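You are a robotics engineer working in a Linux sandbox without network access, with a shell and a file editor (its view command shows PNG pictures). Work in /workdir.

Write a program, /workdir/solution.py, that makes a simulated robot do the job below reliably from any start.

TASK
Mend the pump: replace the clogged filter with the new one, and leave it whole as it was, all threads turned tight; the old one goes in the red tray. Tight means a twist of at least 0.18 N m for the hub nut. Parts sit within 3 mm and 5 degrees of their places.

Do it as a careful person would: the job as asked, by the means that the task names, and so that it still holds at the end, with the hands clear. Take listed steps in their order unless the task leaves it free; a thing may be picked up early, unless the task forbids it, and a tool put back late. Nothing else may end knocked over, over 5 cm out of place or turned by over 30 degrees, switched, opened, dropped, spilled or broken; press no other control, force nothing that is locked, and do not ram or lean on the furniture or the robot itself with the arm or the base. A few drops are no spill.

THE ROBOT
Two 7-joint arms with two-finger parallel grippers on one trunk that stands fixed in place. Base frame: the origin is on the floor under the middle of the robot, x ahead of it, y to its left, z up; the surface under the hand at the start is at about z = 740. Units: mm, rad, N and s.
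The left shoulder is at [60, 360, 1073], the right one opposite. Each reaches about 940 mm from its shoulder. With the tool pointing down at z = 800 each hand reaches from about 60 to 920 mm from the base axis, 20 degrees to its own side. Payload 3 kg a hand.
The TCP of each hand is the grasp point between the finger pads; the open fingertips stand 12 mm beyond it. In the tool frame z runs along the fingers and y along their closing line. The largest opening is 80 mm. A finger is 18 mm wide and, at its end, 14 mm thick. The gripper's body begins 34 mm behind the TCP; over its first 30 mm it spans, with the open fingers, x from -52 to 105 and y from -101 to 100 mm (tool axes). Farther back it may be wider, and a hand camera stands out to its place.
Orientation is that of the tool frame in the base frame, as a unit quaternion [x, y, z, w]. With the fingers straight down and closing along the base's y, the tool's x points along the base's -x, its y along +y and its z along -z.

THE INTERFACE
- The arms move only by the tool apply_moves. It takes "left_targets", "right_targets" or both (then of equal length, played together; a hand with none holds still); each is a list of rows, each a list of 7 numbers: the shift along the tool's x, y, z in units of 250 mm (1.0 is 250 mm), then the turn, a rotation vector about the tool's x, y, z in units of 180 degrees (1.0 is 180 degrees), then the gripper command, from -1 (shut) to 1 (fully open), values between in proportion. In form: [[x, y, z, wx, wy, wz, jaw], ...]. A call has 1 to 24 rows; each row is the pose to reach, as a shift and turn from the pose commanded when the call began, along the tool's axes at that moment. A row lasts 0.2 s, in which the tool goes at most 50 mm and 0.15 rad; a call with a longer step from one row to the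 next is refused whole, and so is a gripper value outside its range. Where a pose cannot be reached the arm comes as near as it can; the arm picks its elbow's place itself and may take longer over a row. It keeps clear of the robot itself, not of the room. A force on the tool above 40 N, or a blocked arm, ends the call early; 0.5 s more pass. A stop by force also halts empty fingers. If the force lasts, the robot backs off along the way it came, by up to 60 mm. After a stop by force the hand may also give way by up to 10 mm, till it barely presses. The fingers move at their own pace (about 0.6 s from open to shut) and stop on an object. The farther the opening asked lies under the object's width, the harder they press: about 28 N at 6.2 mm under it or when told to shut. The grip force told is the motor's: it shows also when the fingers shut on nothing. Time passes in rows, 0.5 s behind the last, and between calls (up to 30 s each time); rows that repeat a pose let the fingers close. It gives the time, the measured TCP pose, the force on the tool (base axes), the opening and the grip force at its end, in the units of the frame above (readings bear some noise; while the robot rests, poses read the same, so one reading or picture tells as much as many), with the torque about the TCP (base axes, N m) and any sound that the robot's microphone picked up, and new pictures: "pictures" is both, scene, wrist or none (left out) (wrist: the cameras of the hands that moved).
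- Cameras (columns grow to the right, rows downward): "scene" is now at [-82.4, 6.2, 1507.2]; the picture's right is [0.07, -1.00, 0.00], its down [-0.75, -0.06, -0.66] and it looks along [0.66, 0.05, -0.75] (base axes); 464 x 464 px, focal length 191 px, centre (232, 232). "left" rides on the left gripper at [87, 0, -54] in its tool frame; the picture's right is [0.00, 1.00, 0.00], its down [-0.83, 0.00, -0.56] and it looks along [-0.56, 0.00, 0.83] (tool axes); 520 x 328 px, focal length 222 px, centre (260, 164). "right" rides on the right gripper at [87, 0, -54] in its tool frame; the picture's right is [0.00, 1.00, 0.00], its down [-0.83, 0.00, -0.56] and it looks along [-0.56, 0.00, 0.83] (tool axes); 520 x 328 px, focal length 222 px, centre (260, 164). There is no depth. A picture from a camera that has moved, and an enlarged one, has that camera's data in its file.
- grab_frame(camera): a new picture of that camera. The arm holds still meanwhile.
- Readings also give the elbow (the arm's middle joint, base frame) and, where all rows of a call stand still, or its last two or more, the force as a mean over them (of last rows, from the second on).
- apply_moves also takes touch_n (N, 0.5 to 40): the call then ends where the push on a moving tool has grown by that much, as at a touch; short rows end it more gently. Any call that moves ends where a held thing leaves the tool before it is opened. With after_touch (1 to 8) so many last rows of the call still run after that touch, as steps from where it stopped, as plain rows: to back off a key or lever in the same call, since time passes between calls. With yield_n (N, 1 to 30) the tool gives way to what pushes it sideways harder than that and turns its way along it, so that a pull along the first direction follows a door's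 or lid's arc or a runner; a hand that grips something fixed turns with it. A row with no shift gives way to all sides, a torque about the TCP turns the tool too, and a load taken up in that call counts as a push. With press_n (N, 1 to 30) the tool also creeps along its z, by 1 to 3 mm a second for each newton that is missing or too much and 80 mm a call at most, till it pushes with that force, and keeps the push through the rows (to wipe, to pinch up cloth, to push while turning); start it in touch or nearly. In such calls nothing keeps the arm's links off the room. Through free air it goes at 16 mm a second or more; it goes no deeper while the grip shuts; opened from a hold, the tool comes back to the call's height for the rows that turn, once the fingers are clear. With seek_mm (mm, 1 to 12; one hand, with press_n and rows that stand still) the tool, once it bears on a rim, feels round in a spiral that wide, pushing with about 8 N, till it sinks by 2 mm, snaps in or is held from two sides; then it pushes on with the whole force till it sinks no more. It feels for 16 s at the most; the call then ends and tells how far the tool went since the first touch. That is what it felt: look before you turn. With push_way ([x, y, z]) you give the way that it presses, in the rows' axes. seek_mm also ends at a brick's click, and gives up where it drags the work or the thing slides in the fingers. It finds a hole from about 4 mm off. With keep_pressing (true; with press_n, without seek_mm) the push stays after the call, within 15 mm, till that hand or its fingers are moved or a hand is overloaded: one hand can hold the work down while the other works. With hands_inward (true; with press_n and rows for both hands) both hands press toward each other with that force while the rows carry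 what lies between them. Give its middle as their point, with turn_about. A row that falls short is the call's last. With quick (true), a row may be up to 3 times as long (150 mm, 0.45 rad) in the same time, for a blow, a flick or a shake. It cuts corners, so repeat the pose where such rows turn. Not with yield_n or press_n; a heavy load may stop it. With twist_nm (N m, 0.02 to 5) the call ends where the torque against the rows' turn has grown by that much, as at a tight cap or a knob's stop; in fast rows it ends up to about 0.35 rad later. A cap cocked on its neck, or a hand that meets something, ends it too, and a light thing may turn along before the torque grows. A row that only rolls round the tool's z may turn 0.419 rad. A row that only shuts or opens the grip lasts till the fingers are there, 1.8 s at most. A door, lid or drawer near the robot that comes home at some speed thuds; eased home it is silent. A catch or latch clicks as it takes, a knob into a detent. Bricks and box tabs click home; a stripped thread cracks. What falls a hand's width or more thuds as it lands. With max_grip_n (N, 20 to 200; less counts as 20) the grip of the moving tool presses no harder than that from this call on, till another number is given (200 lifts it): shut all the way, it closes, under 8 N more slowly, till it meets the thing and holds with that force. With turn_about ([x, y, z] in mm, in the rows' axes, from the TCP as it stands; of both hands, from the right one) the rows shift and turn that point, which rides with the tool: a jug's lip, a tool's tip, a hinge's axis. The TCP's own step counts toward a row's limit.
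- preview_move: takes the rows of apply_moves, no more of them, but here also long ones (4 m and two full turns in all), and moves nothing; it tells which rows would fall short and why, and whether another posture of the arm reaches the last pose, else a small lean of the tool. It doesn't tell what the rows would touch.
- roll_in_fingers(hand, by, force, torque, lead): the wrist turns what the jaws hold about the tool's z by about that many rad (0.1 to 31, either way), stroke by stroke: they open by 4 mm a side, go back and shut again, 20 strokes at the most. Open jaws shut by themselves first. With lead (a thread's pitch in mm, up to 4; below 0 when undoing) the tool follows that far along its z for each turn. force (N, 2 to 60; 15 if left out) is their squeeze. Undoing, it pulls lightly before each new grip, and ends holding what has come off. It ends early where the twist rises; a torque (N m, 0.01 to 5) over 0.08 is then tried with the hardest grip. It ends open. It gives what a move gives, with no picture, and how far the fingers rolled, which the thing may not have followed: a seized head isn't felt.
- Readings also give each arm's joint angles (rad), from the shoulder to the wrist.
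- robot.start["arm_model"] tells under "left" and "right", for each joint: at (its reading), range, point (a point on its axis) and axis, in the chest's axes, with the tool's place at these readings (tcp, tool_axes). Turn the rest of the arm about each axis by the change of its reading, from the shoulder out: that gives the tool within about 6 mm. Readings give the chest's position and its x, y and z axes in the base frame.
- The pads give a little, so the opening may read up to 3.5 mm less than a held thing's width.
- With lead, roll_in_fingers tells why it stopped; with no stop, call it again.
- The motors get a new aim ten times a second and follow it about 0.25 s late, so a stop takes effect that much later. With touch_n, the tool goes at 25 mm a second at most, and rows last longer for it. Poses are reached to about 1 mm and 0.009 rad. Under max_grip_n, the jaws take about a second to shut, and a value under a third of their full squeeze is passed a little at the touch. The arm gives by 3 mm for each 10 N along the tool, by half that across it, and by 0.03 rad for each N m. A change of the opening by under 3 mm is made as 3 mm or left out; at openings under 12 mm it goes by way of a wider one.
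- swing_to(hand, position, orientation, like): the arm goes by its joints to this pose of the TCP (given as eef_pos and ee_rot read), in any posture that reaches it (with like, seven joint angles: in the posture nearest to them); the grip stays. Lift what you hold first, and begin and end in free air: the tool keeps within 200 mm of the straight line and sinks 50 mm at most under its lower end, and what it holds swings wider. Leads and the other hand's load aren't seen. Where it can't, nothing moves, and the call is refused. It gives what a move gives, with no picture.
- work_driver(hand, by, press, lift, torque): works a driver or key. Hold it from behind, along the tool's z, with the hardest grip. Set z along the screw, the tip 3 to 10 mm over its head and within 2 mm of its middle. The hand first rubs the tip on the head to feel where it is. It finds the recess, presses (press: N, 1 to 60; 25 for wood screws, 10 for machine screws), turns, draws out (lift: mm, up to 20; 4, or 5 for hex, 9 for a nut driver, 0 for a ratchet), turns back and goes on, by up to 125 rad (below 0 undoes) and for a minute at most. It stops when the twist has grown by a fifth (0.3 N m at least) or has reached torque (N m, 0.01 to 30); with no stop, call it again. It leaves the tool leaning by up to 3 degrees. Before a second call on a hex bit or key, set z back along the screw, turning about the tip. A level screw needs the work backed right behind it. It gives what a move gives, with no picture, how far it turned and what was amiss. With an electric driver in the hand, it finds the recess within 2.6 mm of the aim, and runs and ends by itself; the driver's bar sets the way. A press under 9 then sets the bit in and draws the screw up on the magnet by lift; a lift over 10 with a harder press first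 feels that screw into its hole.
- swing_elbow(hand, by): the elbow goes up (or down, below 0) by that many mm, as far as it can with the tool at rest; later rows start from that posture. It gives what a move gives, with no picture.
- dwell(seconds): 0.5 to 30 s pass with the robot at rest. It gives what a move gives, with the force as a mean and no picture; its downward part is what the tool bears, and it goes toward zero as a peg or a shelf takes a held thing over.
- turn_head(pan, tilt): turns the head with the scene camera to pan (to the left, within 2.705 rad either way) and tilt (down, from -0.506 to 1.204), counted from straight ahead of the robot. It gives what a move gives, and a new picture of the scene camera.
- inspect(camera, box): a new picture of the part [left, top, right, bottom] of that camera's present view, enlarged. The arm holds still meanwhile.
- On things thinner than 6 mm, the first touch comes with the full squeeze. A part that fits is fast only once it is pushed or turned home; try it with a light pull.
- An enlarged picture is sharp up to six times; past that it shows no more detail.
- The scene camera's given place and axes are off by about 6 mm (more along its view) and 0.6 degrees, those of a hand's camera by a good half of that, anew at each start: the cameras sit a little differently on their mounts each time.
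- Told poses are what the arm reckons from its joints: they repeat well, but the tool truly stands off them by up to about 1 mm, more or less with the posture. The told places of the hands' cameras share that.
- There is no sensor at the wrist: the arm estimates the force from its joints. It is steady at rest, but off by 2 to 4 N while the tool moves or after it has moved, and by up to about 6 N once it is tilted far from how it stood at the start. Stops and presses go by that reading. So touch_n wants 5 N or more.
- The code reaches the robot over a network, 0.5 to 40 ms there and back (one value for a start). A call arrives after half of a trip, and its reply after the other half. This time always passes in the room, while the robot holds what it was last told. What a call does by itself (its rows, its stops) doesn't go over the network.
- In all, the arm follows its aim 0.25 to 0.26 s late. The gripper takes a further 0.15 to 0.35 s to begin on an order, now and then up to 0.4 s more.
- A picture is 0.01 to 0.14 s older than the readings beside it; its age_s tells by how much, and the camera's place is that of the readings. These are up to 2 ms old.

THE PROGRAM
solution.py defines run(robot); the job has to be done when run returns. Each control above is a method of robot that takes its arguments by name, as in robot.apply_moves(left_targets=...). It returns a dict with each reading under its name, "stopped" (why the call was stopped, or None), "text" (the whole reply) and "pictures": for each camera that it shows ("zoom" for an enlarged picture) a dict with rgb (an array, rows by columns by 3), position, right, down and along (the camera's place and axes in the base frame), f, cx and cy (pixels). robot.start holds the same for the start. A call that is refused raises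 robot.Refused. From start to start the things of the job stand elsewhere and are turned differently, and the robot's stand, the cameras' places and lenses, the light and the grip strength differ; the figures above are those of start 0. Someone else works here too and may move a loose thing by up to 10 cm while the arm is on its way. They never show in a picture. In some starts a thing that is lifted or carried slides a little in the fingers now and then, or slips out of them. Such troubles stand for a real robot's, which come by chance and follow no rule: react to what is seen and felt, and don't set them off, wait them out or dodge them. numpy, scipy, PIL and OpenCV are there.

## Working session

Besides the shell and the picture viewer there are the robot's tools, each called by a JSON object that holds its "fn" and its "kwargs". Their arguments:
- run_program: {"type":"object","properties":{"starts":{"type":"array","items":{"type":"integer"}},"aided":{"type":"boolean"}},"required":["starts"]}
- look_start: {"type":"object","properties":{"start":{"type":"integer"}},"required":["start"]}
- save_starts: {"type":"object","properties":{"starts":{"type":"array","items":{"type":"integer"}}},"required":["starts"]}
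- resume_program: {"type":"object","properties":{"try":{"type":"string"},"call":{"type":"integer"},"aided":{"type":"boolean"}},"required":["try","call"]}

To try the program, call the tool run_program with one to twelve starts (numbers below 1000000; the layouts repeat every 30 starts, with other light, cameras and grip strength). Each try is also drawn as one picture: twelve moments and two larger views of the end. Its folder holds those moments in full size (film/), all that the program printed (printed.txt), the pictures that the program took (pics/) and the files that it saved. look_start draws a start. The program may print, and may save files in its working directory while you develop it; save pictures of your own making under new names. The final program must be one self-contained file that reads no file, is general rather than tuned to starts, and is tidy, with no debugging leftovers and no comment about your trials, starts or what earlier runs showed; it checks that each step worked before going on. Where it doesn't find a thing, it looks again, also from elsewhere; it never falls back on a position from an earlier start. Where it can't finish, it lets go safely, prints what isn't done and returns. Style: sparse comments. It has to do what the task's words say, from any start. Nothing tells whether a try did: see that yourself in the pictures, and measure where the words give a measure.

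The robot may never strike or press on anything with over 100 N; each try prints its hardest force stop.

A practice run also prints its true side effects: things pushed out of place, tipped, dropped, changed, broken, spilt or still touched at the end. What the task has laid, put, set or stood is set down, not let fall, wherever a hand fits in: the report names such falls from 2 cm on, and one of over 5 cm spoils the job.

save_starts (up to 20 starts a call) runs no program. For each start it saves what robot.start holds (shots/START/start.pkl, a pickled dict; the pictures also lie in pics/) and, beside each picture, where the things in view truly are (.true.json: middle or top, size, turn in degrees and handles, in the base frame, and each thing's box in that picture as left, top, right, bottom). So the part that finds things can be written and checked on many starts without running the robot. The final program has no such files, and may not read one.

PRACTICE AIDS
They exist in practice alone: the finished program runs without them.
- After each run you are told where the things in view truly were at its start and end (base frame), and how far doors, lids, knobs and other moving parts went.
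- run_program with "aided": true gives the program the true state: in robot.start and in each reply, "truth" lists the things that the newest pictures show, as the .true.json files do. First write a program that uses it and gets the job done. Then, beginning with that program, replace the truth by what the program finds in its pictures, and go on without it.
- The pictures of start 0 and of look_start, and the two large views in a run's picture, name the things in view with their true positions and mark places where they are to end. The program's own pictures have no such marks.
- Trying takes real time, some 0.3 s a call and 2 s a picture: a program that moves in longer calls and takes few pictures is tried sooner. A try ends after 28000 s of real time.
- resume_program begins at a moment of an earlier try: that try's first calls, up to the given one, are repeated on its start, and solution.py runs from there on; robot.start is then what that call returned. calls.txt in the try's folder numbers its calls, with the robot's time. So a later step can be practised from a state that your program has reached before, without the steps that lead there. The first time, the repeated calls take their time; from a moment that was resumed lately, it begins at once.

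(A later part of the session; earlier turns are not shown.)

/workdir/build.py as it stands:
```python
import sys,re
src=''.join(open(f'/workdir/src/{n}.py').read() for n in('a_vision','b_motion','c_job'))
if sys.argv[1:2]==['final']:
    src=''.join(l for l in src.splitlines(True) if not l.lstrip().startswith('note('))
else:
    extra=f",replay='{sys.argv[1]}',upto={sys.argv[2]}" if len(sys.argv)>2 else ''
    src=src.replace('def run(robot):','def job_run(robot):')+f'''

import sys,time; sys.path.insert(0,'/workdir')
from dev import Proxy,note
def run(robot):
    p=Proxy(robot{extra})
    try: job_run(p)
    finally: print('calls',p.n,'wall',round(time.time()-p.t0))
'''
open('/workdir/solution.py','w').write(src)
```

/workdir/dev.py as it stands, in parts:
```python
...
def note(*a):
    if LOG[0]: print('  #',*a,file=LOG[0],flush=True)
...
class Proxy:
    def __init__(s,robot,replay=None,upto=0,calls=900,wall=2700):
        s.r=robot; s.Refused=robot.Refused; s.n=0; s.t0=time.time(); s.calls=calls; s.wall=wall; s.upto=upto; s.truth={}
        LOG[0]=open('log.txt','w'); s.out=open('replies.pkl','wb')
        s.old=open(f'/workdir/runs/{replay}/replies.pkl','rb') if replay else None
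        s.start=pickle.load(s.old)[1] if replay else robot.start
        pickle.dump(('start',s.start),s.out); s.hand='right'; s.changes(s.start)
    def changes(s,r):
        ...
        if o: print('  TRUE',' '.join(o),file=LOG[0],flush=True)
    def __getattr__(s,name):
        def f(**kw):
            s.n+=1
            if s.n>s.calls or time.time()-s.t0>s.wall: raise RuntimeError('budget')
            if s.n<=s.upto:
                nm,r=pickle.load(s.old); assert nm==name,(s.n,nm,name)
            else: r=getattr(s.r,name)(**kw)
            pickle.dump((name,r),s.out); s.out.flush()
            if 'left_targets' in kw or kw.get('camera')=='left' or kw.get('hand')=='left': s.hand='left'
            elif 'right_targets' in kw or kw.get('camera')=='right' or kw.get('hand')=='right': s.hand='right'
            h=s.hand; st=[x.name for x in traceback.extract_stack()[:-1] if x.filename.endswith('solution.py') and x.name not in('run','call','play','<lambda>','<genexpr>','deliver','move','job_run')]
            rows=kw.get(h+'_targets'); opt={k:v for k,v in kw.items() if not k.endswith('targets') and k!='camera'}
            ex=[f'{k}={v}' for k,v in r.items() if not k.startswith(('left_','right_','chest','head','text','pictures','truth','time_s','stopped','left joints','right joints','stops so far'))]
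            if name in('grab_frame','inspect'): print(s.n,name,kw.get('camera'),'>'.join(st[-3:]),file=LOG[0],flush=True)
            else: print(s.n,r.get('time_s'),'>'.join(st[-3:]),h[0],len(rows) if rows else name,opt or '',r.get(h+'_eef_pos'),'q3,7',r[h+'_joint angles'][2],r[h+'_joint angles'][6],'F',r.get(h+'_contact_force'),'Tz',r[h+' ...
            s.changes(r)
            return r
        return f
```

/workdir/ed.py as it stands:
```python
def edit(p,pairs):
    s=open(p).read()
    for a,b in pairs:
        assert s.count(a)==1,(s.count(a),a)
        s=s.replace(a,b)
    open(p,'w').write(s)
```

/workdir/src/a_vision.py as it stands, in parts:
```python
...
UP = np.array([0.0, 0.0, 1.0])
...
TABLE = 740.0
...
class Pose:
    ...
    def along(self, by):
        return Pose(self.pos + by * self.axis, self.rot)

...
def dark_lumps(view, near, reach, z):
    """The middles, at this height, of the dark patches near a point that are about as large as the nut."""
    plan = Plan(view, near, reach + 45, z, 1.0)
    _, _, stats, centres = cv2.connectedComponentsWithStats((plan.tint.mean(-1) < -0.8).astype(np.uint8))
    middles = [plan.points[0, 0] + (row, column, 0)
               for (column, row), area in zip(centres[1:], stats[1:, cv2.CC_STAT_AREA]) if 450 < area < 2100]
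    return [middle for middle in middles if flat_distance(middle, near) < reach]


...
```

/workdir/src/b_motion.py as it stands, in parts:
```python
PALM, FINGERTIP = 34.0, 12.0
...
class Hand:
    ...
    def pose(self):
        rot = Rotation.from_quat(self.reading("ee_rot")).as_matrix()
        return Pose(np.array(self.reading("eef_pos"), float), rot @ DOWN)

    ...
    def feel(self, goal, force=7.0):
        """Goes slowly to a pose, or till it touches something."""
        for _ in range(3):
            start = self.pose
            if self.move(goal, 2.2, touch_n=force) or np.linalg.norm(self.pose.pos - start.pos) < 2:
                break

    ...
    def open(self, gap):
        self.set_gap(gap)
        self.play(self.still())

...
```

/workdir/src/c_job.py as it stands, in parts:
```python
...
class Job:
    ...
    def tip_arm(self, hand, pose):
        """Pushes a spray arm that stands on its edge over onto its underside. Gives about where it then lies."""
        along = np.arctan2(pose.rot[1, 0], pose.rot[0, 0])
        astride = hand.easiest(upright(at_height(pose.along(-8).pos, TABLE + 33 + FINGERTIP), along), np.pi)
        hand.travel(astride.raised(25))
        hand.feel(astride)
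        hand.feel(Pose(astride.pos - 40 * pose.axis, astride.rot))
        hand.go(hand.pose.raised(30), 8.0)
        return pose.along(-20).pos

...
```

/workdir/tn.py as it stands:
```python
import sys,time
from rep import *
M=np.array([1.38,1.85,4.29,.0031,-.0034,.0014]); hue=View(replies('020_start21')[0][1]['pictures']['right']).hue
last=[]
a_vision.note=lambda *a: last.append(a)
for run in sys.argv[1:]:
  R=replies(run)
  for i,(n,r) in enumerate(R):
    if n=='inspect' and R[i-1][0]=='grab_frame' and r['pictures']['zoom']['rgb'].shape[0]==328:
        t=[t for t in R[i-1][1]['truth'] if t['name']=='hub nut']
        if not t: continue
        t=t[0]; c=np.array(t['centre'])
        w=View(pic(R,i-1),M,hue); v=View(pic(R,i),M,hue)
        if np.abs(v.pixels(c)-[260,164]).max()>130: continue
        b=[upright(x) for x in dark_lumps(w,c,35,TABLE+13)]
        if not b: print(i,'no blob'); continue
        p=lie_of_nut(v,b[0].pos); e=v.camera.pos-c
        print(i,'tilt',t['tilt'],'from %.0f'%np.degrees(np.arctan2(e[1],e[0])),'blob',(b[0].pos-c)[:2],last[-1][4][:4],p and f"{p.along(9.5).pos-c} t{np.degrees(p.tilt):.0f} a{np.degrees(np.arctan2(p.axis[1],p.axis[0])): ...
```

```bash
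cd /workdir && python3 tn.py 023_start21 024_start21 025_start21 > /tmp/a.txt; python3 - <<'E'
from ed import edit
edit('src/a_vision.py',[('''    _, _, stats, centres = cv2.connectedComponentsWithStats((plan.tint.mean(-1) < -0.8).astype(np.uint8))
''','''    dark = (plan.tint.mean(-1) < -0.55) & (plan.tint[..., 2] - plan.tint[..., 0] > 0.25)
    _, _, stats, centres = cv2.connectedComponentsWithStats(np.uint8(dark))
'''),("of the dark patches near","of the dark grey patches near")])
E
python3 tn.py 023_start21 024_start21 025_start21 > /tmp/b.txt; cut -c1-120 /tmp/a.txt; echo; cut -c1-120 /tmp/b.txt
```

```text
28 tilt 90 from -134 blob [2.46 3.99] [0.29 0.25 0.21 0.21] None
31 tilt 90 from -91 blob [-0.22  3.95] [0.96 0.96 0.93 0.25] [ 0.65 -0.61  1.87] t90 a109
57 tilt 180 from -123 blob [-2.93 -5.57] [0.99 0.17 0.12 0.12] [-1.22 -1.1   1.5 ] t179 a-115
80 tilt 90 from -156 blob [4.8  0.66] [0.97 0.88 0.25 0.21] [-0.54 -0.78  1.33] t90 a0
83 tilt 90 from -109 blob [2.25 2.86] [0.19 0.17 0.17 0.17] None
86 tilt 90 from -62 blob [-0.31  2.7 ] [0.29 0.21 0.21 0.17] None
89 tilt 90 from 159 blob [ 5.18 -0.83] [1.   0.96 0.89 0.29] [-0.74  0.66  1.72] t90 a1
94 tilt 90 from -155 blob [4.75 1.56] [0.92 0.86 0.21 0.21] [-0.73 -0.18  1.32] t91 a1
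97 tilt 90 from -108 blob [2.15 2.58] [0.25 0.17 0.17 0.17] None
100 tilt 90 from -62 blob [-0.19  2.45] [0.33 0.25 0.21 0.17] None
103 tilt 90 from 159 blob [ 5.12 -0.8 ] [0.93 0.92 0.62 0.29] [-0.63  0.67  1.71] t90 a1
106 tilt 90 from -155 blob [5.2  1.46] [0.92 0.88 0.25 0.21] [-0.48 -0.06  1.46] t90 a1
109 tilt 90 from -110 blob [2.17 2.24] [0.25 0.19 0.17 0.17] None
112 tilt 90 from -64 blob [-0.64  2.85] [0.33 0.29 0.25 0.17] None
115 tilt 90 from 160 blob [ 5.37 -0.84] [0.97 0.97 0.88 0.21] [-0.24  0.43  1.4 ] t90 a-1
120 tilt 90 from -154 blob [4.68 1.39] [0.93 0.88 0.25 0.21] [-0.53 -0.17  1.34] t90 a1
123 tilt 90 from -108 blob [2.08 2.5 ] [0.29 0.25 0.21 0.21] None
126 tilt 90 from -62 blob [-0.28  2.51] [0.33 0.25 0.25 0.21] None
129 tilt 90 from 159 blob [ 5.02 -1.09] [0.99 0.96 0.75 0.25] [-0.52  0.59  1.72] t90 a1
7 tilt 90 from -134 blob [1.58 3.57] [0.29 0.29 0.21 0.21] None
10 tilt 90 from -91 blob [-1.18  3.13] [1.   0.99 0.92 0.21] [-0.22 -0.84  1.32] t89 a109
54 tilt 90 from -125 blob [2.78 1.36] [0.36 0.33 0.29 0.29] None
57 tilt 90 from -79 blob [0.4  0.35] [0.33 0.29 0.25 0.21] None
60 tilt 90 from -34 blob [0.47 1.09] [0.96 0.92 0.4  0.21] [ 1.05 -0.16  0.3 ] t91 a-5
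80 tilt 0 from -137 blob [-1.5  -1.45] [0.97 0.33 0.29 0.17] [-0.26 -0.35  0.91] t0 a-172
79 tilt 90 from -134 blob [1.66 3.85] [0.29 0.17 0.17 0.17] None
82 tilt 90 from -91 blob [-1.2   3.02] [1.   0.99 0.92 0.17] [-0.21 -0.73  1.3 ] t90 a109
99 tilt 90 from -123 blob [-0.17  2.82] [0.29 0.28 0.28 0.22] None
102 tilt 90 from -76 blob [-2.28  2.55] [0.93 0.9  0.21 0.17] [-0.04 -0.67  1.26] t90 a128
123 tilt 0 from -126 blob [-1.61 -2.08] [0.96 0.25 0.21 0.21] [-0.67 -0.66  0.99] t0 a-161

28 tilt 90 from -134 blob [4.02 6.57] [0.32 0.29 0.25 0.25] None
31 tilt 90 from -91 blob [0.1  8.22] [0.96 0.96 0.58 0.21] [0.7  0.29 1.01] t90 a108
57 tilt 180 from -123 blob [-1.6  -1.99] [0.99 0.17 0.12 0.12] [-1.01 -0.76  1.06] t179 a-115
80 tilt 90 from -156 blob [6.55 1.23] [0.97 0.88 0.29 0.21] [-0.4  -0.72  1.17] t90 a0
83 tilt 90 from -109 blob [2.57 3.34] [0.21 0.21 0.12 0.12] None
86 tilt 90 from -62 blob [-2.1   2.84] [0.28 0.21 0.21 0.21] None
89 tilt 90 from 159 blob [ 6.7  -1.42] [1.   0.96 0.75 0.29] [-0.52  0.57  1.49] t90 a1
94 tilt 90 from -155 blob [6.13 1.69] [0.92 0.85 0.21 0.17] [-0.57 -0.11  1.13] t91 a1
97 tilt 90 from -108 blob [2.9  2.72] [0.25 0.21 0.17 0.12] None
100 tilt 90 from -62 blob [-2.45  2.22] [0.29 0.21 0.21 0.21] None
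103 tilt 90 from 159 blob [ 6.45 -1.32] [0.92 0.9  0.42 0.25] [-0.05  0.4   1.11] t90 a-1
106 tilt 90 from -155 blob [6.79 1.55] [0.94 0.89 0.25 0.17] [-0.29  0.01  1.26] t90 a0
109 tilt 90 from -110 blob [3.29 3.56] [0.25 0.21 0.17 0.17] None
112 tilt 90 from -64 blob [-2.6   2.87] [0.21 0.21 0.19 0.17] None
115 tilt 90 from 160 blob [ 6.93 -1.42] [0.97 0.96 0.83 0.21] [-0.04  0.36  1.19] t90 a-1
120 tilt 90 from -154 blob [6.72 1.85] [0.93 0.85 0.21 0.21] [-0.38 -0.09  1.16] t90 a1
123 tilt 90 from -108 blob [3.12 3.61] [0.25 0.25 0.21 0.21] None
126 tilt 90 from -62 blob [-2.16  3.06] [0.31 0.21 0.18 0.17] None
129 tilt 90 from 159 blob [ 6.83 -1.44] [0.96 0.93 0.75 0.21] [-0.03  0.33  1.19] t90 a-1
7 tilt 90 from -134 blob [2.65 5.55] [0.29 0.25 0.25 0.17] None
10 tilt 90 from -91 blob [-1.18  7.34] [0.99 0.97 0.89 0.25] [-0.2  -0.15  0.63] t90 a109
54 tilt 90 from -125 blob [4.08 3.09] [0.29 0.25 0.25 0.21] None
57 tilt 90 from -79 blob [0.36 3.17] [0.29 0.26 0.25 0.21] None
60 tilt 90 from -34 blob [-2.08  0.95] [0.93 0.9  0.5  0.42] [ 0.5   0.26 -0.4 ] t91 a-5
80 tilt 0 from -137 blob [0.74 0.23] [0.94 0.21 0.17 0.08] [ 0.74  0.57 -0.48] t1 a-150
79 tilt 90 from -134 blob [2.75 5.77] [0.33 0.29 0.25 0.25] None
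82 tilt 90 from -91 blob [-1.17  7.59] [0.99 0.97 0.92 0.21] [-0.18 -0.    0.59] t90 a109
99 tilt 90 from -123 blob [0.77 5.16] [0.29 0.29 0.21 0.11] None
102 tilt 90 from -76 blob [-2.95  5.39] [0.93 0.9  0.21 0.17] [-0.17 -0.17  0.73] t90 a128
123 tilt 0 from -126 blob [-0.12  0.44] [0.94 0.46 0.17 0.12] [-0.21 -0.06  0.22] t1 a-143
```

```bash
cd /workdir && python3 - <<'E'
from ed import edit
edit('dev.py',[("calls=900,wall=2700):","calls=1200,wall=3000,drop=None,salt=0):"),
("        pickle.dump(('start',s.start),s.out);","        s.drop=drop or {}; s.rng=np.random.default_rng(int(s.start['pictures']['scene']['rgb'].sum())+salt); s.frames=[]; s.left=None\n        pickle.dump(('start',s.start),s.out);"),
("    def __getattr__(s,name):","""    def inject(s,kw):
        f=sys._getframe()
        while f and f.f_code.co_name!='deliver': f=f.f_back
        if not f or f.f_locals.get('_')!=0: return False
        part=f.f_locals['part']; key=[k for k in kw if k.endswith('targets')][0]; rows=kw[key]
        if not any(f is g for g in s.frames):
            s.frames.append(f); s.left=int(s.rng.integers(3,62)) if s.rng.random()<s.drop.get(part.name,0) else None
        if s.left is None or rows[0][6]!=-1: return False
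        if s.left>=len(rows): s.left-=len(rows); return False
        k=s.left; s.left=None
        rows=(rows+[rows[-1]]*4)[:min(k+4,24)]
        kw[key]=rows[:k]+[r[:6]+[(part.width+9)/40-1] for r in rows[k:]]
        note('DROP',part.name); return True
    def __getattr__(s,name):"""),
("            else: r=getattr(s.r,name)(**kw)\n","""            else:
                hit=name=='apply_moves' and s.drop and s.inject(kw)
                r=getattr(s.r,name)(**kw)
                if hit: r=dict(r,stopped='the held thing left the tool (injected)')
""")])
edit('build.py',[("""if len(sys.argv)>2 else ''
""","""if len(sys.argv)>2 else ''
    import os; extra+=os.environ.get('X','')
""")])
E
python3 build.py 026_start24 181 && tail -8 solution.py && sed -n 178,183p runs/026_start24/calls.txt | cut -c1-100
```

```text
import sys,time; sys.path.insert(0,'/workdir')
from dev import Proxy,note
def run(robot):
    p=Proxy(robot,replay='026_start24',upto=181)
    try: job_run(p)
    finally: print('calls',p.n,'wall',round(time.time()-p.t0))
178 274.2 s grab_frame
179 275.5 s apply_moves
180 276.8 s apply_moves
181 278.5 s apply_moves
182 279.7 s apply_moves
183 279.7 s grab_frame
```

{"fn": "resume_program", "kwargs": {"try": "026_start24", "call": 181, "aided": true}}

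```text
start 24: the program ran to its end; ended at 390 s after 64 calls; force stops 1, the hardest at 40 N; side effects: none; picture: runs/027_start24/film.png
truly, at the start (base frame, mm): dishwasher pump middle [565.0, 48.0, 801.0], turned -125.0 degrees; new filter middle [522.0, 375.0, 763.0], turned 109.0 degrees; blue spray arm middle [576.0, 64.0, 838.0], turned -125.0 degrees; hub nut middle [576.0, 64.0, 857.0], turned -125.0 degrees; clogged filter middle [576.0, 64.0, 809.0], turned -125.0 degrees; dwp scrap top [524.0, -239.0, 744.0], turned -120.0 degrees; spare part board middle [574.0, 313.0, 744.0], turned -98.0 degrees; red tray middle [524.0, -239.0, 752.0], turned -120.0 degrees; pump leaflet middle [838.0, 150.0, 873.0], turned -96.0 degrees
truly, at the end (base frame, mm): dishwasher pump middle [565.0, 48.0, 801.0], turned -125.0 degrees; new filter middle [576.0, 63.0, 810.0], turned 55.0 degrees; blue spray arm middle [213.0, 16.0, 761.0], turned -142.0 degrees; hub nut middle [252.0, 78.0, 749.0], turned 106.0 degrees; clogged filter middle [525.0, -238.0, 759.0], turned -150.0 degrees; dwp scrap top [524.0, -239.0, 744.0], turned -120.0 degrees; spare part board middle [574.0, 313.0, 744.0], turned -98.0 degrees; red tray middle [524.0, -239.0, 752.0], turned -120.0 degrees
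Stopped: the spray arm does not come upright. Not done: put the spray arm back; screw the hub nut on tight; take the hands clear.
calls 245 wall 103
```

```bash
cd /workdir && awk '/^181 /{f=1} f' runs/027_start24/log.txt | sed 's/q3,7 [^F]*F/F/' | cut -c1-180 | head -36
```

```text
181 278.5 fit_arm>mount>open r 1  [309.3, -101.7, 891.4] F [0.0, 0.9, -0.4] Tz 0.05 g 80.0 
  TRUE A[310,-100,761] y-141 t90 f730
182 284.2 look_from>travel>go r 3  [309.4, -101.9, 899.6] F [-0.9, 0.8, -1.1] Tz -0.02 g 80.0 
183 grab_frame right vantages>look_from>look
184 286.4 look_from>travel>go r 3  [323.9, -85.6, 889.2] F [0.2, 0.2, -1.7] Tz 0.0 g 80.0 
185 grab_frame right find_arm_on_edge>look_from>look
  # edge [334.03 -78.96 761.  ] 5.628752643521997 [-10.3    7.82] [-26.37 -10.3    0.  ]
186 287.4 tip_arm>travel>go r 2  [304.1, -83.9, 889.3] F [-1.1, 0.6, -1.2] Tz 0.02 g 80.0 
187 289.4 tip_arm>travel>go r 7  [303.8, -83.9, 809.5] F [0.6, 0.2, -0.5] Tz 0.11 g 80.0 
188 292.5 find_astray>tip_arm>feel r 13 {'touch_n': 7.0} [303.8, -83.6, 785.3] F [0.8, 1.6, 0.1] Tz -0.03 g 80.0 
189 297.1 find_astray>tip_arm>feel r 20 {'touch_n': 7.0} [279.3, -53.4, 785.4] F [0.7, 0.9, -1.4] Tz 0.03 g 80.0 
  TRUE A[294,-81,761] y-141 t90 f730
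190 298.6 find_astray>tip_arm>go r 5  [279.2, -53.0, 815.2] F [-0.2, 1.0, -0.1] Tz -0.07 g 80.0 
191 299.7 look_from>travel>go r 3  [278.9, -53.1, 888.9] F [-0.1, -0.2, -0.2] Tz -0.01 g 80.0 
192 300.9 look_from>travel>go r 3  [297.1, -74.5, 899.8] F [-1.1, 2.2, -0.8] Tz -0.04 g 80.0 
193 grab_frame right vantages>look_from>look
194 302.9 look_from>travel>go r 3  [310.9, -63.7, 889.0] F [0.7, -0.5, -1.2] Tz -0.01 g 80.0 
195 grab_frame right find_arm_on_edge>look_from>look
  # edge [319.74 -58.95 761.  ] 5.658597184738474 [-10.32   7.78] [-28.49 -10.32   0.  ]
196 304.0 tip_arm>travel>go r 2  [288.3, -65.3, 889.7] F [-0.2, 0.4, -0.7] Tz -0.08 g 80.0 
197 305.9 tip_arm>travel>go r 7  [288.6, -64.7, 809.7] F [0.2, 2.0, -2.0] Tz -0.15 g 80.0 
198 309.1 find_astray>tip_arm>feel r 13 {'touch_n': 7.0} [287.5, -65.2, 785.0] F [0.2, 0.0, -1.0] Tz 0.06 g 80.0 
199 313.4 find_astray>tip_arm>feel r 19 {'touch_n': 7.0} [263.3, -34.8, 784.7] F [-0.6, 1.1, -0.9] Tz -0.09 g 80.0 
  TRUE A[278,-62,761] y-141 t90 f730 N[314,-1,749] y116 t0 f740
200 314.9 find_astray>tip_arm>go r 5  [263.2, -34.8, 815.0] F [-0.4, 1.3, -1.1] Tz -0.07 g 80.0 
201 316.1 look_from>travel>go r 3  [262.7, -34.9, 888.5] F [-1.1, 0.6, -1.7] Tz 0.07 g 80.0 
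202 317.2 look_from>travel>go r 3  [280.9, -55.4, 900.0] F [-0.2, 1.1, -1.8] Tz 0.01 g 80.0 
203 grab_frame right vantages>look_from>look
204 319.5 look_from>travel>go r 4  [294.0, -45.5, 889.6] F [-0.3, 1.0, -0.5] Tz 0.04 g 80.0 
205 grab_frame right find_arm_on_edge>look_from>look
  # edge [303.5  -40.46 761.  ] 5.766571786266767 [-10.47   8.15] [-28.39 -10.48   0.  ]
206 320.5 tip_arm>travel>go r 2  [272.2, -47.0, 888.8] F [0.9, 0.5, -1.8] Tz 0.11 g 80.0 
207 322.5 tip_arm>travel>go r 7  [272.5, -47.0, 810.2] F [-0.1, 0.8, -1.9] Tz 0.04 g 80.0 
208 325.6 find_astray>tip_arm>feel r 13 {'touch_n': 7.0} [271.9, -46.0, 785.1] F [0.1, 1.2, -0.8] Tz 0.03 g 80.0 
209 329.9 find_astray>tip_arm>feel r 19 {'touch_n': 7.0} [246.7, -16.0, 784.7] F [-0.5, 0.8, -2.1] Tz 0.04 g 80.0 
  TRUE A[262,-43,761] y-141 t90 f730 N[299,19,749] y106 t0 f740
```

```bash
cd /workdir && python3 - <<'E'
from ed import edit
edit('src/c_job.py',[("pose.along(-8).pos, TABLE + 33 + FINGERTIP)","pose.along(-13).pos, TABLE + 26 + FINGERTIP)"),
("        hand.feel(Pose(astride.pos - 40 * pose.axis, astride.rot))\n","        # On a level way, the pad's friction would keep the arm from tipping.\n        hand.feel(Pose(astride.pos - 34 * pose.axis + 24 * UP, astride.rot))\n")])
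E
python3 build.py 026_start24 181
```

```text
(no output)
```

{"fn": "resume_program", "kwargs": {"try": "026_start24", "call": 181, "aided": true}}

```text
start 24: the program ran to its end; ended at 461 s after 107 calls; force stops 0; side effects: none; picture: runs/028_start24/film.png
truly, at the start (base frame, mm): dishwasher pump middle [565.0, 48.0, 801.0], turned -125.0 degrees; new filter middle [522.0, 375.0, 763.0], turned 109.0 degrees; blue spray arm middle [576.0, 64.0, 838.0], turned -125.0 degrees; hub nut middle [576.0, 64.0, 857.0], turned -125.0 degrees; clogged filter middle [576.0, 64.0, 809.0], turned -125.0 degrees; dwp scrap top [524.0, -239.0, 744.0], turned -120.0 degrees; spare part board middle [574.0, 313.0, 744.0], turned -98.0 degrees; red tray middle [524.0, -239.0, 752.0], turned -120.0 degrees; pump leaflet middle [838.0, 150.0, 873.0], turned -96.0 degrees
truly, at the end (base frame, mm): dishwasher pump middle [565.0, 50.0, 801.0], turned -126.0 degrees; new filter middle [576.0, 65.0, 810.0], turned 54.0 degrees; blue spray arm middle [576.0, 65.0, 838.0], turned -126.0 degrees; hub nut middle [576.0, 65.0, 857.0], turned 83.0 degrees; clogged filter middle [525.0, -238.0, 759.0], turned -150.0 degrees; dwp scrap top [524.0, -239.0, 744.0], turned -120.0 degrees; spare part board middle [574.0, 313.0, 744.0], turned -98.0 degrees; red tray middle [524.0, -239.0, 752.0], turned -120.0 degrees
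The pump is mended.
calls 288 wall 288
```

```bash
cd /workdir && cp -r src keep/src_028 && X=",drop={'hub nut':.5,'spray arm':.6,'new filter':.7,'clogged filter':.7}" python3 build.py && tail -4 solution.py
```

```text
def run(robot):
    p=Proxy(robot,drop={'hub nut':.5,'spray arm':.6,'new filter':.7,'clogged filter':.7})
    try: job_run(p)
    finally: print('calls',p.n,'wall',round(time.time()-p.t0))
```

{"fn": "run_program", "kwargs": {"starts": [31,32,33,34,35,36,37,38,39,40,41,42], "aided": true}}

```text
start 31: the program ran to its end; ended at 220 s after 155 calls; force stops 0; side effects: none; picture: runs/029_start31/film.png
truly, at the start (base frame, mm): dishwasher pump middle [522.0, -70.0, 801.0], turned -90.0 degrees; new filter middle [543.0, 171.0, 763.0], turned -85.0 degrees; blue spray arm middle [522.0, -51.0, 838.0], turned -90.0 degrees; hub nut middle [522.0, -51.0, 857.0], turned -90.0 degrees; clogged filter middle [522.0, -51.0, 809.0], turned -90.0 degrees; dwp scrap top [536.0, -350.0, 744.0], turned -101.0 degrees; red tray middle [536.0, -350.0, 752.0], turned -101.0 degrees; spare part board middle [492.0, 192.0, 744.0], turned -72.0 degrees; pump leaflet middle [852.0, 8.0, 873.0], turned -73.0 degrees
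truly, at the end (base frame, mm): dishwasher pump middle [522.0, -70.0, 801.0], turned -90.0 degrees; new filter middle [543.0, 171.0, 763.0], turned -85.0 degrees; blue spray arm middle [474.0, -162.0, 797.0], turned -131.0 degrees; hub nut middle [283.0, -12.0, 749.0], turned 158.0 degrees; clogged filter middle [522.0, -50.0, 810.0], turned -90.0 degrees; dwp scrap top [536.0, -350.0, 744.0], turned -101.0 degrees; red tray middle [536.0, -350.0, 752.0], turned -101.0 degrees; spare part board middle [492.0, 192.0, 744.0], turned -72.0 degrees; kitchen scale middle [570.0, 755.0, 889.0], turned 90.0 degrees
Stopped: the spray arm cannot be gripped. Not done: take the spray arm off; put the clogged filter in the red tray; fit the new filter; put the spray arm back; screw the hub nut on tight; take the hands clear.
calls 155 wall 264

start 32: the program ran to its end; ended at 445 s after 280 calls; force stops 0; side effects: none; picture: runs/029_start32/film.png
truly, at the start (base frame, mm): dishwasher pump middle [490.0, 8.0, 801.0], turned -46.0 degrees; new filter middle [625.0, 332.0, 763.0], turned 61.0 degrees; blue spray arm middle [476.0, 22.0, 838.0], turned -46.0 degrees; hub nut middle [476.0, 22.0, 857.0], turned -46.0 degrees; clogged filter middle [476.0, 22.0, 809.0], turned -46.0 degrees; dwp scrap top [609.0, -337.0, 744.0], turned -110.0 degrees; red tray middle [609.0, -337.0, 752.0], turned -110.0 degrees; spare part board middle [557.0, 307.0, 744.0], turned -77.0 degrees
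truly, at the end (base frame, mm): dishwasher pump middle [490.0, 9.0, 801.0], turned -47.0 degrees; new filter middle [477.0, 22.0, 810.0], turned 13.0 degrees; blue spray arm middle [477.0, 22.0, 838.0], turned -46.0 degrees; hub nut middle [477.0, 22.0, 857.0], turned 153.0 degrees; clogged filter middle [612.0, -336.0, 759.0], turned -88.0 degrees; dwp scrap top [609.0, -337.0, 744.0], turned -110.0 degrees; spare part board middle [557.0, 307.0, 744.0], turned -77.0 degrees; red tray middle [609.0, -337.0, 752.0], turned -110.0 degrees; kitchen scale middle [570.0, 805.0, 889.0], turned 90.0 degrees
The pump is mended.
calls 280 wall 626

start 33: the program ran to its end; ended at 482 s after 316 calls; force stops 0; side effects: none; picture: runs/029_start33/film.png
truly, at the start (base frame, mm): dishwasher pump middle [590.0, 2.0, 801.0], turned -63.0 degrees; new filter middle [660.0, 274.0, 763.0], turned 97.0 degrees; blue spray arm middle [582.0, 19.0, 838.0], turned -63.0 degrees; hub nut middle [582.0, 19.0, 857.0], turned -63.0 degrees; clogged filter middle [582.0, 19.0, 809.0], turned -63.0 degrees; dwp scrap top [590.0, -305.0, 744.0], turned -85.0 degrees; spare part board middle [616.0, 297.0, 744.0], turned -88.0 degrees; red tray middle [590.0, -305.0, 752.0], turned -85.0 degrees
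truly, at the end (base frame, mm): dishwasher pump middle [590.0, 1.0, 801.0], turned -63.0 degrees; new filter middle [582.0, 18.0, 810.0], turned 57.0 degrees; blue spray arm middle [582.0, 19.0, 838.0], turned -63.0 degrees; hub nut middle [582.0, 18.0, 857.0], turned 154.0 degrees; clogged filter middle [591.0, -305.0, 759.0], turned -92.0 degrees; dwp scrap top [590.0, -305.0, 744.0], turned -85.0 degrees; red tray middle [590.0, -305.0, 752.0], turned -85.0 degrees; spare part board middle [616.0, 297.0, 744.0], turned -88.0 degrees
The pump is mended.
calls 316 wall 639

start 34: the program ran to its end; ended at 443 s after 290 calls; force stops 0; side effects: none; picture: runs/029_start34/film.png
truly, at the start (base frame, mm): dishwasher pump middle [629.0, 62.0, 801.0], turned -74.0 degrees; new filter middle [700.0, 411.0, 763.0], turned 6.0 degrees; blue spray arm middle [623.0, 80.0, 838.0], turned -74.0 degrees; hub nut middle [623.0, 80.0, 857.0], turned -74.0 degrees; clogged filter middle [623.0, 80.0, 809.0], turned -74.0 degrees; dwp scrap top [556.0, -210.0, 744.0], turned -79.0 degrees; red tray middle [556.0, -210.0, 752.0], turned -79.0 degrees; spare part board middle [630.0, 408.0, 744.0], turned -108.0 degrees
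truly, at the end (base frame, mm): dishwasher pump middle [628.0, 62.0, 801.0], turned -74.0 degrees; new filter middle [623.0, 81.0, 810.0], turned -12.0 degrees; blue spray arm middle [623.0, 81.0, 838.0], turned -74.0 degrees; hub nut middle [623.0, 81.0, 857.0], turned -61.0 degrees; clogged filter middle [558.0, -208.0, 759.0], turned -95.0 degrees; dwp scrap top [556.0, -210.0, 744.0], turned -79.0 degrees; spare part board middle [630.0, 408.0, 744.0], turned -108.0 degrees; red tray middle [556.0, -210.0, 752.0], turned -79.0 degrees; iron heat dial middle [441.0, -835.0, 939.0], turned to 0.0 degrees (shut 0.0, open 270.0)
truly, parts that move: iron heat dial turns from 0 (shut) to 270 (open) degrees: 0 at the start, 0 to 0 on the way, 0 at the end
The pump is mended.
calls 290 wall 613

start 35: the program ran to its end; ended at 172 s after 111 calls; force stops 2, the hardest at 50 N; side effects: none; picture: runs/029_start35/film.png
truly, at the start (base frame, mm): dishwasher pump middle [533.0, -113.0, 801.0], turned -68.0 degrees; new filter middle [568.0, 248.0, 763.0], turned 116.0 degrees; blue spray arm middle [526.0, -96.0, 838.0], turned -68.0 degrees; hub nut middle [526.0, -96.0, 857.0], turned -68.0 degrees; clogged filter middle [526.0, -96.0, 809.0], turned -68.0 degrees; dwp scrap top [614.0, -388.0, 744.0], turned -96.0 degrees; red tray middle [614.0, -388.0, 752.0], turned -96.0 degrees; spare part board middle [607.0, 257.0, 744.0], turned -73.0 degrees; pump leaflet middle [839.0, -22.0, 873.0], turned -97.0 degrees
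truly, at the end (base frame, mm): dishwasher pump middle [534.0, -112.0, 801.0], turned -68.0 degrees; new filter middle [568.0, 248.0, 763.0], turned 116.0 degrees; blue spray arm middle [490.0, -224.0, 763.0], turned -32.0 degrees; hub nut middle [287.0, -56.0, 749.0], turned -177.0 degrees; clogged filter middle [526.0, -94.0, 810.0], turned -68.0 degrees; dwp scrap top [614.0, -388.0, 744.0], turned -96.0 degrees; red tray middle [614.0, -388.0, 752.0], turned -96.0 degrees; kitchen scale middle [570.0, 705.0, 889.0], turned 90.0 degrees; spare part board middle [607.0, 257.0, 744.0], turned -73.0 degrees
Stopped: the right hand is blocked. Not done: take the spray arm off; put the clogged filter in the red tray; fit the new filter; put the spray arm back; screw the hub nut on tight; take the hands clear.
calls 111 wall 239

start 36: the program ran to its end; ended at 474 s after 308 calls; force stops 1, the hardest at 40 N; side effects: none; picture: runs/029_start36/film.png
truly, at the start (base frame, mm): dishwasher pump middle [683.0, -30.0, 801.0], turned -42.0 degrees; new filter middle [773.0, 361.0, 763.0], turned -72.0 degrees; blue spray arm middle [669.0, -17.0, 838.0], turned -42.0 degrees; hub nut middle [669.0, -17.0, 857.0], turned -42.0 degrees; clogged filter middle [669.0, -17.0, 809.0], turned -42.0 degrees; dwp scrap top [734.0, -306.0, 744.0], turned -114.0 degrees; spare part board middle [689.0, 352.0, 744.0], turned -90.0 degrees; red tray middle [734.0, -306.0, 752.0], turned -114.0 degrees
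truly, at the end (base frame, mm): dishwasher pump middle [681.0, -30.0, 801.0], turned -41.0 degrees; new filter middle [667.0, -18.0, 810.0], turned -102.0 degrees; blue spray arm middle [667.0, -17.0, 838.0], turned -41.0 degrees; hub nut middle [667.0, -18.0, 857.0], turned 167.0 degrees; clogged filter middle [734.0, -304.0, 759.0], turned -66.0 degrees; dwp scrap top [734.0, -306.0, 744.0], turned -114.0 degrees; spare part board middle [689.0, 352.0, 744.0], turned -90.0 degrees; red tray middle [734.0, -306.0, 752.0], turned -114.0 degrees
The pump is mended.
calls 308 wall 600

start 37: the program ran to its end; ended at 512 s after 381 calls; force stops 0; side effects: none; picture: runs/029_start37/film.png
truly, at the start (base frame, mm): dishwasher pump middle [573.0, 4.0, 801.0], turned -93.0 degrees; new filter middle [699.0, 250.0, 762.0], turned 82.0 degrees; blue spray arm middle [574.0, 23.0, 838.0], turned -93.0 degrees; hub nut middle [574.0, 23.0, 857.0], turned -93.0 degrees; clogged filter middle [574.0, 23.0, 809.0], turned -93.0 degrees; dwp scrap top [569.0, -267.0, 744.0], turned -107.0 degrees; red tray middle [569.0, -267.0, 752.0], turned -107.0 degrees; spare part board middle [637.0, 330.0, 744.0], turned -110.0 degrees
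truly, at the end (base frame, mm): dishwasher pump middle [571.0, 5.0, 801.0], turned -92.0 degrees; new filter middle [572.0, 24.0, 810.0], turned 89.0 degrees; blue spray arm middle [573.0, 24.0, 838.0], turned -93.0 degrees; hub nut middle [572.0, 24.0, 857.0], turned 115.0 degrees; clogged filter middle [571.0, -268.0, 759.0], turned -123.0 degrees; dwp scrap top [569.0, -267.0, 744.0], turned -107.0 degrees; red tray middle [569.0, -267.0, 752.0], turned -107.0 degrees; spare part board middle [637.0, 330.0, 744.0], turned -110.0 degrees
The pump is mended.
calls 381 wall 756

start 38: the program ran to its end; ended at 473 s after 306 calls; force stops 1, the hardest at 40 N; side effects: none; picture: runs/029_start38/film.png
truly, at the start (base frame, mm): dishwasher pump middle [639.0, -9.0, 801.0], turned -85.0 degrees; new filter middle [749.0, 326.0, 763.0], turned 36.0 degrees; blue spray arm middle [637.0, 10.0, 838.0], turned -85.0 degrees; hub nut middle [637.0, 10.0, 857.0], turned -85.0 degrees; clogged filter middle [637.0, 10.0, 809.0], turned -85.0 degrees; dwp scrap top [652.0, -271.0, 744.0], turned -113.0 degrees; spare part board middle [720.0, 245.0, 744.0], turned -94.0 degrees; red tray middle [652.0, -271.0, 752.0], turned -113.0 degrees
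truly, at the end (base frame, mm): dishwasher pump middle [637.0, -8.0, 801.0], turned -85.0 degrees; new filter middle [636.0, 11.0, 810.0], turned 36.0 degrees; blue spray arm middle [636.0, 12.0, 838.0], turned -85.0 degrees; hub nut middle [636.0, 11.0, 857.0], turned 99.0 degrees; clogged filter middle [654.0, -269.0, 759.0], turned -122.0 degrees; dwp scrap top [652.0, -271.0, 744.0], turned -113.0 degrees; red tray middle [652.0, -271.0, 752.0], turned -113.0 degrees; spare part board middle [720.0, 245.0, 744.0], turned -94.0 degrees
The pump is mended.
calls 306 wall 678

start 39: the program ran to its end; ended at 162 s after 114 calls; force stops 1, the hardest at 43 N; side effects: none; picture: runs/029_start39/film.png
truly, at the start (base frame, mm): dishwasher pump middle [570.0, 6.0, 801.0], turned -130.0 degrees; new filter middle [640.0, 294.0, 762.0], turned -108.0 degrees; blue spray arm middle [582.0, 21.0, 838.0], turned -130.0 degrees; hub nut middle [582.0, 21.0, 857.0], turned -130.0 degrees; clogged filter middle [582.0, 21.0, 809.0], turned -130.0 degrees; dwp scrap top [606.0, -383.0, 744.0], turned -111.0 degrees; red tray middle [606.0, -383.0, 752.0], turned -111.0 degrees; spare part board middle [552.0, 269.0, 744.0], turned -83.0 degrees; pump leaflet middle [888.0, 20.0, 873.0], turned -97.0 degrees
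truly, at the end (base frame, mm): dishwasher pump middle [570.0, 6.0, 801.0], turned -130.0 degrees; new filter middle [640.0, 294.0, 762.0], turned -108.0 degrees; blue spray arm middle [582.0, 21.0, 838.0], turned -135.0 degrees; hub nut middle [512.0, 0.0, 810.0], turned -147.0 degrees; clogged filter middle [582.0, 21.0, 809.0], turned -130.0 degrees; dwp scrap top [606.0, -383.0, 744.0], turned -111.0 degrees; red tray middle [606.0, -383.0, 752.0], turned -111.0 degrees; spare part board middle [552.0, 269.0, 744.0], turned -83.0 degrees; kitchen scale middle [570.0, 755.0, 889.0], turned 90.0 degrees
Stopped: the hub nut cannot be gripped. Not done: take the hub nut off; take the spray arm off; put the clogged filter in the red tray; fit the new filter; put the spray arm back; screw the hub nut on tight; take the hands clear.
calls 114 wall 240

start 40: the program ran to its end; ended at 453 s after 284 calls; force stops 0; side effects: none; picture: runs/029_start40/film.png
truly, at the start (base frame, mm): dishwasher pump middle [489.0, -52.0, 801.0], turned -52.0 degrees; new filter middle [574.0, 318.0, 763.0], turned 89.0 degrees; blue spray arm middle [477.0, -37.0, 838.0], turned -52.0 degrees; hub nut middle [477.0, -37.0, 857.0], turned -52.0 degrees; clogged filter middle [477.0, -37.0, 809.0], turned -52.0 degrees; dwp scrap top [513.0, -358.0, 744.0], turned -92.0 degrees; red tray middle [513.0, -358.0, 752.0], turned -92.0 degrees; spare part board middle [606.0, 236.0, 744.0], turned -96.0 degrees; pump leaflet middle [838.0, -1.0, 873.0], turned -98.0 degrees
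truly, at the end (base frame, mm): dishwasher pump middle [489.0, -52.0, 801.0], turned -53.0 degrees; new filter middle [478.0, -37.0, 810.0], turned 67.0 degrees; blue spray arm middle [478.0, -37.0, 838.0], turned -53.0 degrees; hub nut middle [477.0, -37.0, 857.0], turned 142.0 degrees; clogged filter middle [515.0, -357.0, 759.0], turned -95.0 degrees; dwp scrap top [513.0, -358.0, 744.0], turned -92.0 degrees; red tray middle [513.0, -358.0, 752.0], turned -92.0 degrees; spare part board middle [606.0, 236.0, 744.0], turned -96.0 degrees; kitchen scale middle [570.0, 755.0, 889.0], turned 90.0 degrees
The pump is mended.
calls 284 wall 631

start 41: the program ran to its end; ended at 497 s after 323 calls; force stops 0; side effects: none; picture: runs/029_start41/film.png
truly, at the start (base frame, mm): dishwasher pump middle [631.0, -52.0, 801.0], turned -69.0 degrees; new filter middle [635.0, 204.0, 763.0], turned 110.0 degrees; blue spray arm middle [624.0, -34.0, 838.0], turned -69.0 degrees; hub nut middle [624.0, -34.0, 857.0], turned -69.0 degrees; clogged filter middle [624.0, -34.0, 809.0], turned -69.0 degrees; dwp scrap top [564.0, -369.0, 744.0], turned -54.0 degrees; spare part board middle [639.0, 241.0, 744.0], turned -58.0 degrees; red tray middle [564.0, -369.0, 752.0], turned -54.0 degrees; pump leaflet middle [909.0, 10.0, 873.0], turned -82.0 degrees
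truly, at the end (base frame, mm): dishwasher pump middle [631.0, -51.0, 801.0], turned -69.0 degrees; new filter middle [624.0, -33.0, 810.0], turned 111.0 degrees; blue spray arm middle [625.0, -32.0, 838.0], turned -70.0 degrees; hub nut middle [624.0, -33.0, 857.0], turned 138.0 degrees; clogged filter middle [567.0, -367.0, 759.0], turned -96.0 degrees; dwp scrap top [564.0, -369.0, 744.0], turned -54.0 degrees; red tray middle [564.0, -369.0, 752.0], turned -54.0 degrees; spare part board middle [639.0, 241.0, 744.0], turned -58.0 degrees; kitchen scale middle [620.0, 755.0, 889.0], turned 90.0 degrees
The pump is mended.
calls 323 wall 701

start 42: the program ran to its end; ended at 504 s after 353 calls; force stops 0; side effects: none; picture: runs/029_start42/film.png
truly, at the start (base frame, mm): dishwasher pump middle [524.0, 0.0, 801.0], turned -138.0 degrees; new filter middle [549.0, 332.0, 763.0], turned -151.0 degrees; blue spray arm middle [538.0, 13.0, 838.0], turned -138.0 degrees; hub nut middle [538.0, 13.0, 857.0], turned -138.0 degrees; clogged filter middle [538.0, 13.0, 809.0], turned -138.0 degrees; dwp scrap top [615.0, -305.0, 744.0], turned -62.0 degrees; red tray middle [615.0, -305.0, 752.0], turned -62.0 degrees; spare part board middle [546.0, 298.0, 744.0], turned -107.0 degrees
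truly, at the end (base frame, mm): dishwasher pump middle [523.0, 0.0, 801.0], turned -138.0 degrees; new filter middle [538.0, 12.0, 810.0], turned 163.0 degrees; blue spray arm middle [538.0, 12.0, 838.0], turned -138.0 degrees; hub nut middle [537.0, 12.0, 857.0], turned 52.0 degrees; clogged filter middle [616.0, -303.0, 759.0], turned -171.0 degrees; dwp scrap top [615.0, -305.0, 744.0], turned -62.0 degrees; spare part board middle [546.0, 298.0, 744.0], turned -107.0 degrees; red tray middle [615.0, -305.0, 752.0], turned -62.0 degrees; kitchen scale middle [570.0, 805.0, 889.0], turned 90.0 degrees
The pump is mended.
calls 353 wall 753
```

```bash
cd /workdir && cat > drops.py <<'E'
import sys,glob,re
for d in sorted(sum((glob.glob('runs/'+a) for a in sys.argv[1:]),[])):
    L=open(d+'/log.txt').read().split('\n'); o=[]
    for i,l in enumerate(L):
        if '# SLIP' in l:
            k={'hub':'N','spr':'A','new':'F','clo':'O'}[l.split()[2][:3]]
            j=next((j for j in range(i,len(L)) if '# grip' in L[j]),len(L)-1)
            e=next((j for j in range(i,len(L)) if '>grip' in L[j] or 'tip_' in L[j]),len(L)-1)
            t=[m for x in L[max(i-3,0):e] for m in re.findall(k+r'(\[\S+ y\S+ t\d+)',x)]
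            n=[x.split()[0] for x in L[:i] if x[:1].isdigit()][-1]; n2=[x.split()[0] for x in L[:j] if x[:1].isdigit()][-1]
            o.append(f"{k}{'' if any('DROP' in x for x in L[i-4:i]) else '*'}@{n}+{int(n2)-int(n)} {t[-1] if t else ''}")
    print(d[5:],open(d+'/printed.txt').read()[:32].split('\n')[0],'|',' | '.join(o))
E
python3 drops.py '029_*'; for s in 31 35 39; do echo == $s; awk '/# DROP/{f=1} f' runs/029_start$s/log.txt | sed 's/q3,7 [^F]*F/F/; s/array//g; s/  */ /g' | cut -c1-150 > /tmp/l$s.txt; wc -l /tmp/l$s.txt; done
```

```text
029_start31 Stopped: the spray arm cannot be | A@82+73 [474,-162,797] y-131 t21
029_start32 The pump is mended. | A@185+9 [477,22,838] y-46 t0
029_start33 The pump is mended. | N@65+15 [358,-26,749] y-169 t0 | O@132+11 [588,-299,759] y-92 t0 | F@184+9 [581,19,810] y57 t0 | A@222+9 [581,19,838] y-63 t0
029_start34 The pump is mended. | N@65+13 [512,53,749] y-91 t0 | O@128+11 [559,-208,759] y-95 t0
029_start35 Stopped: the right hand is block | A@83+28 [490,-224,763] y-32 t10
029_start36 The pump is mended. | N@70+14 [457,-136,749] y-172 t0 | O@133+11 [733,-302,759] y-66 t0 | F@187+11 [667,-18,810] y-101 t0
029_start37 The pump is mended. | N@65+15 [341,-54,749] y147 t0 | O@123+8 [573,23,824] y-93 t3 | O*@132+16 [571,24,837] y-95 t6
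029_start38 The pump is mended. | N@70+14 [431,-115,749] y116 t0 | A@105+11 [476,-238,750] y-120 t0 | F@188+9 [636,11,811] y36 t1
029_start39 Stopped: the hub nut cannot be g | N@65+49 [512,0,810] y-147 t0
029_start40 The pump is mended. | F@154+8 [477,-38,824] y68 t3 | A@189+8 [477,-37,838] y-51 t0
029_start41 The pump is mended. | A*@82+9 [624,-34,838] y-69 t0 | F@166+9 [624,-34,810] y112 t0 | A@207+9 [624,-33,838] y-68 t0
029_start42 The pump is mended. | F@153+9 [538,13,810] y162 t0 | A@198+17 [392,-157,750] y-86 t0
== 31
84 /tmp/l31.txt
== 35
42 /tmp/l35.txt
== 39
90 /tmp/l39.txt
```

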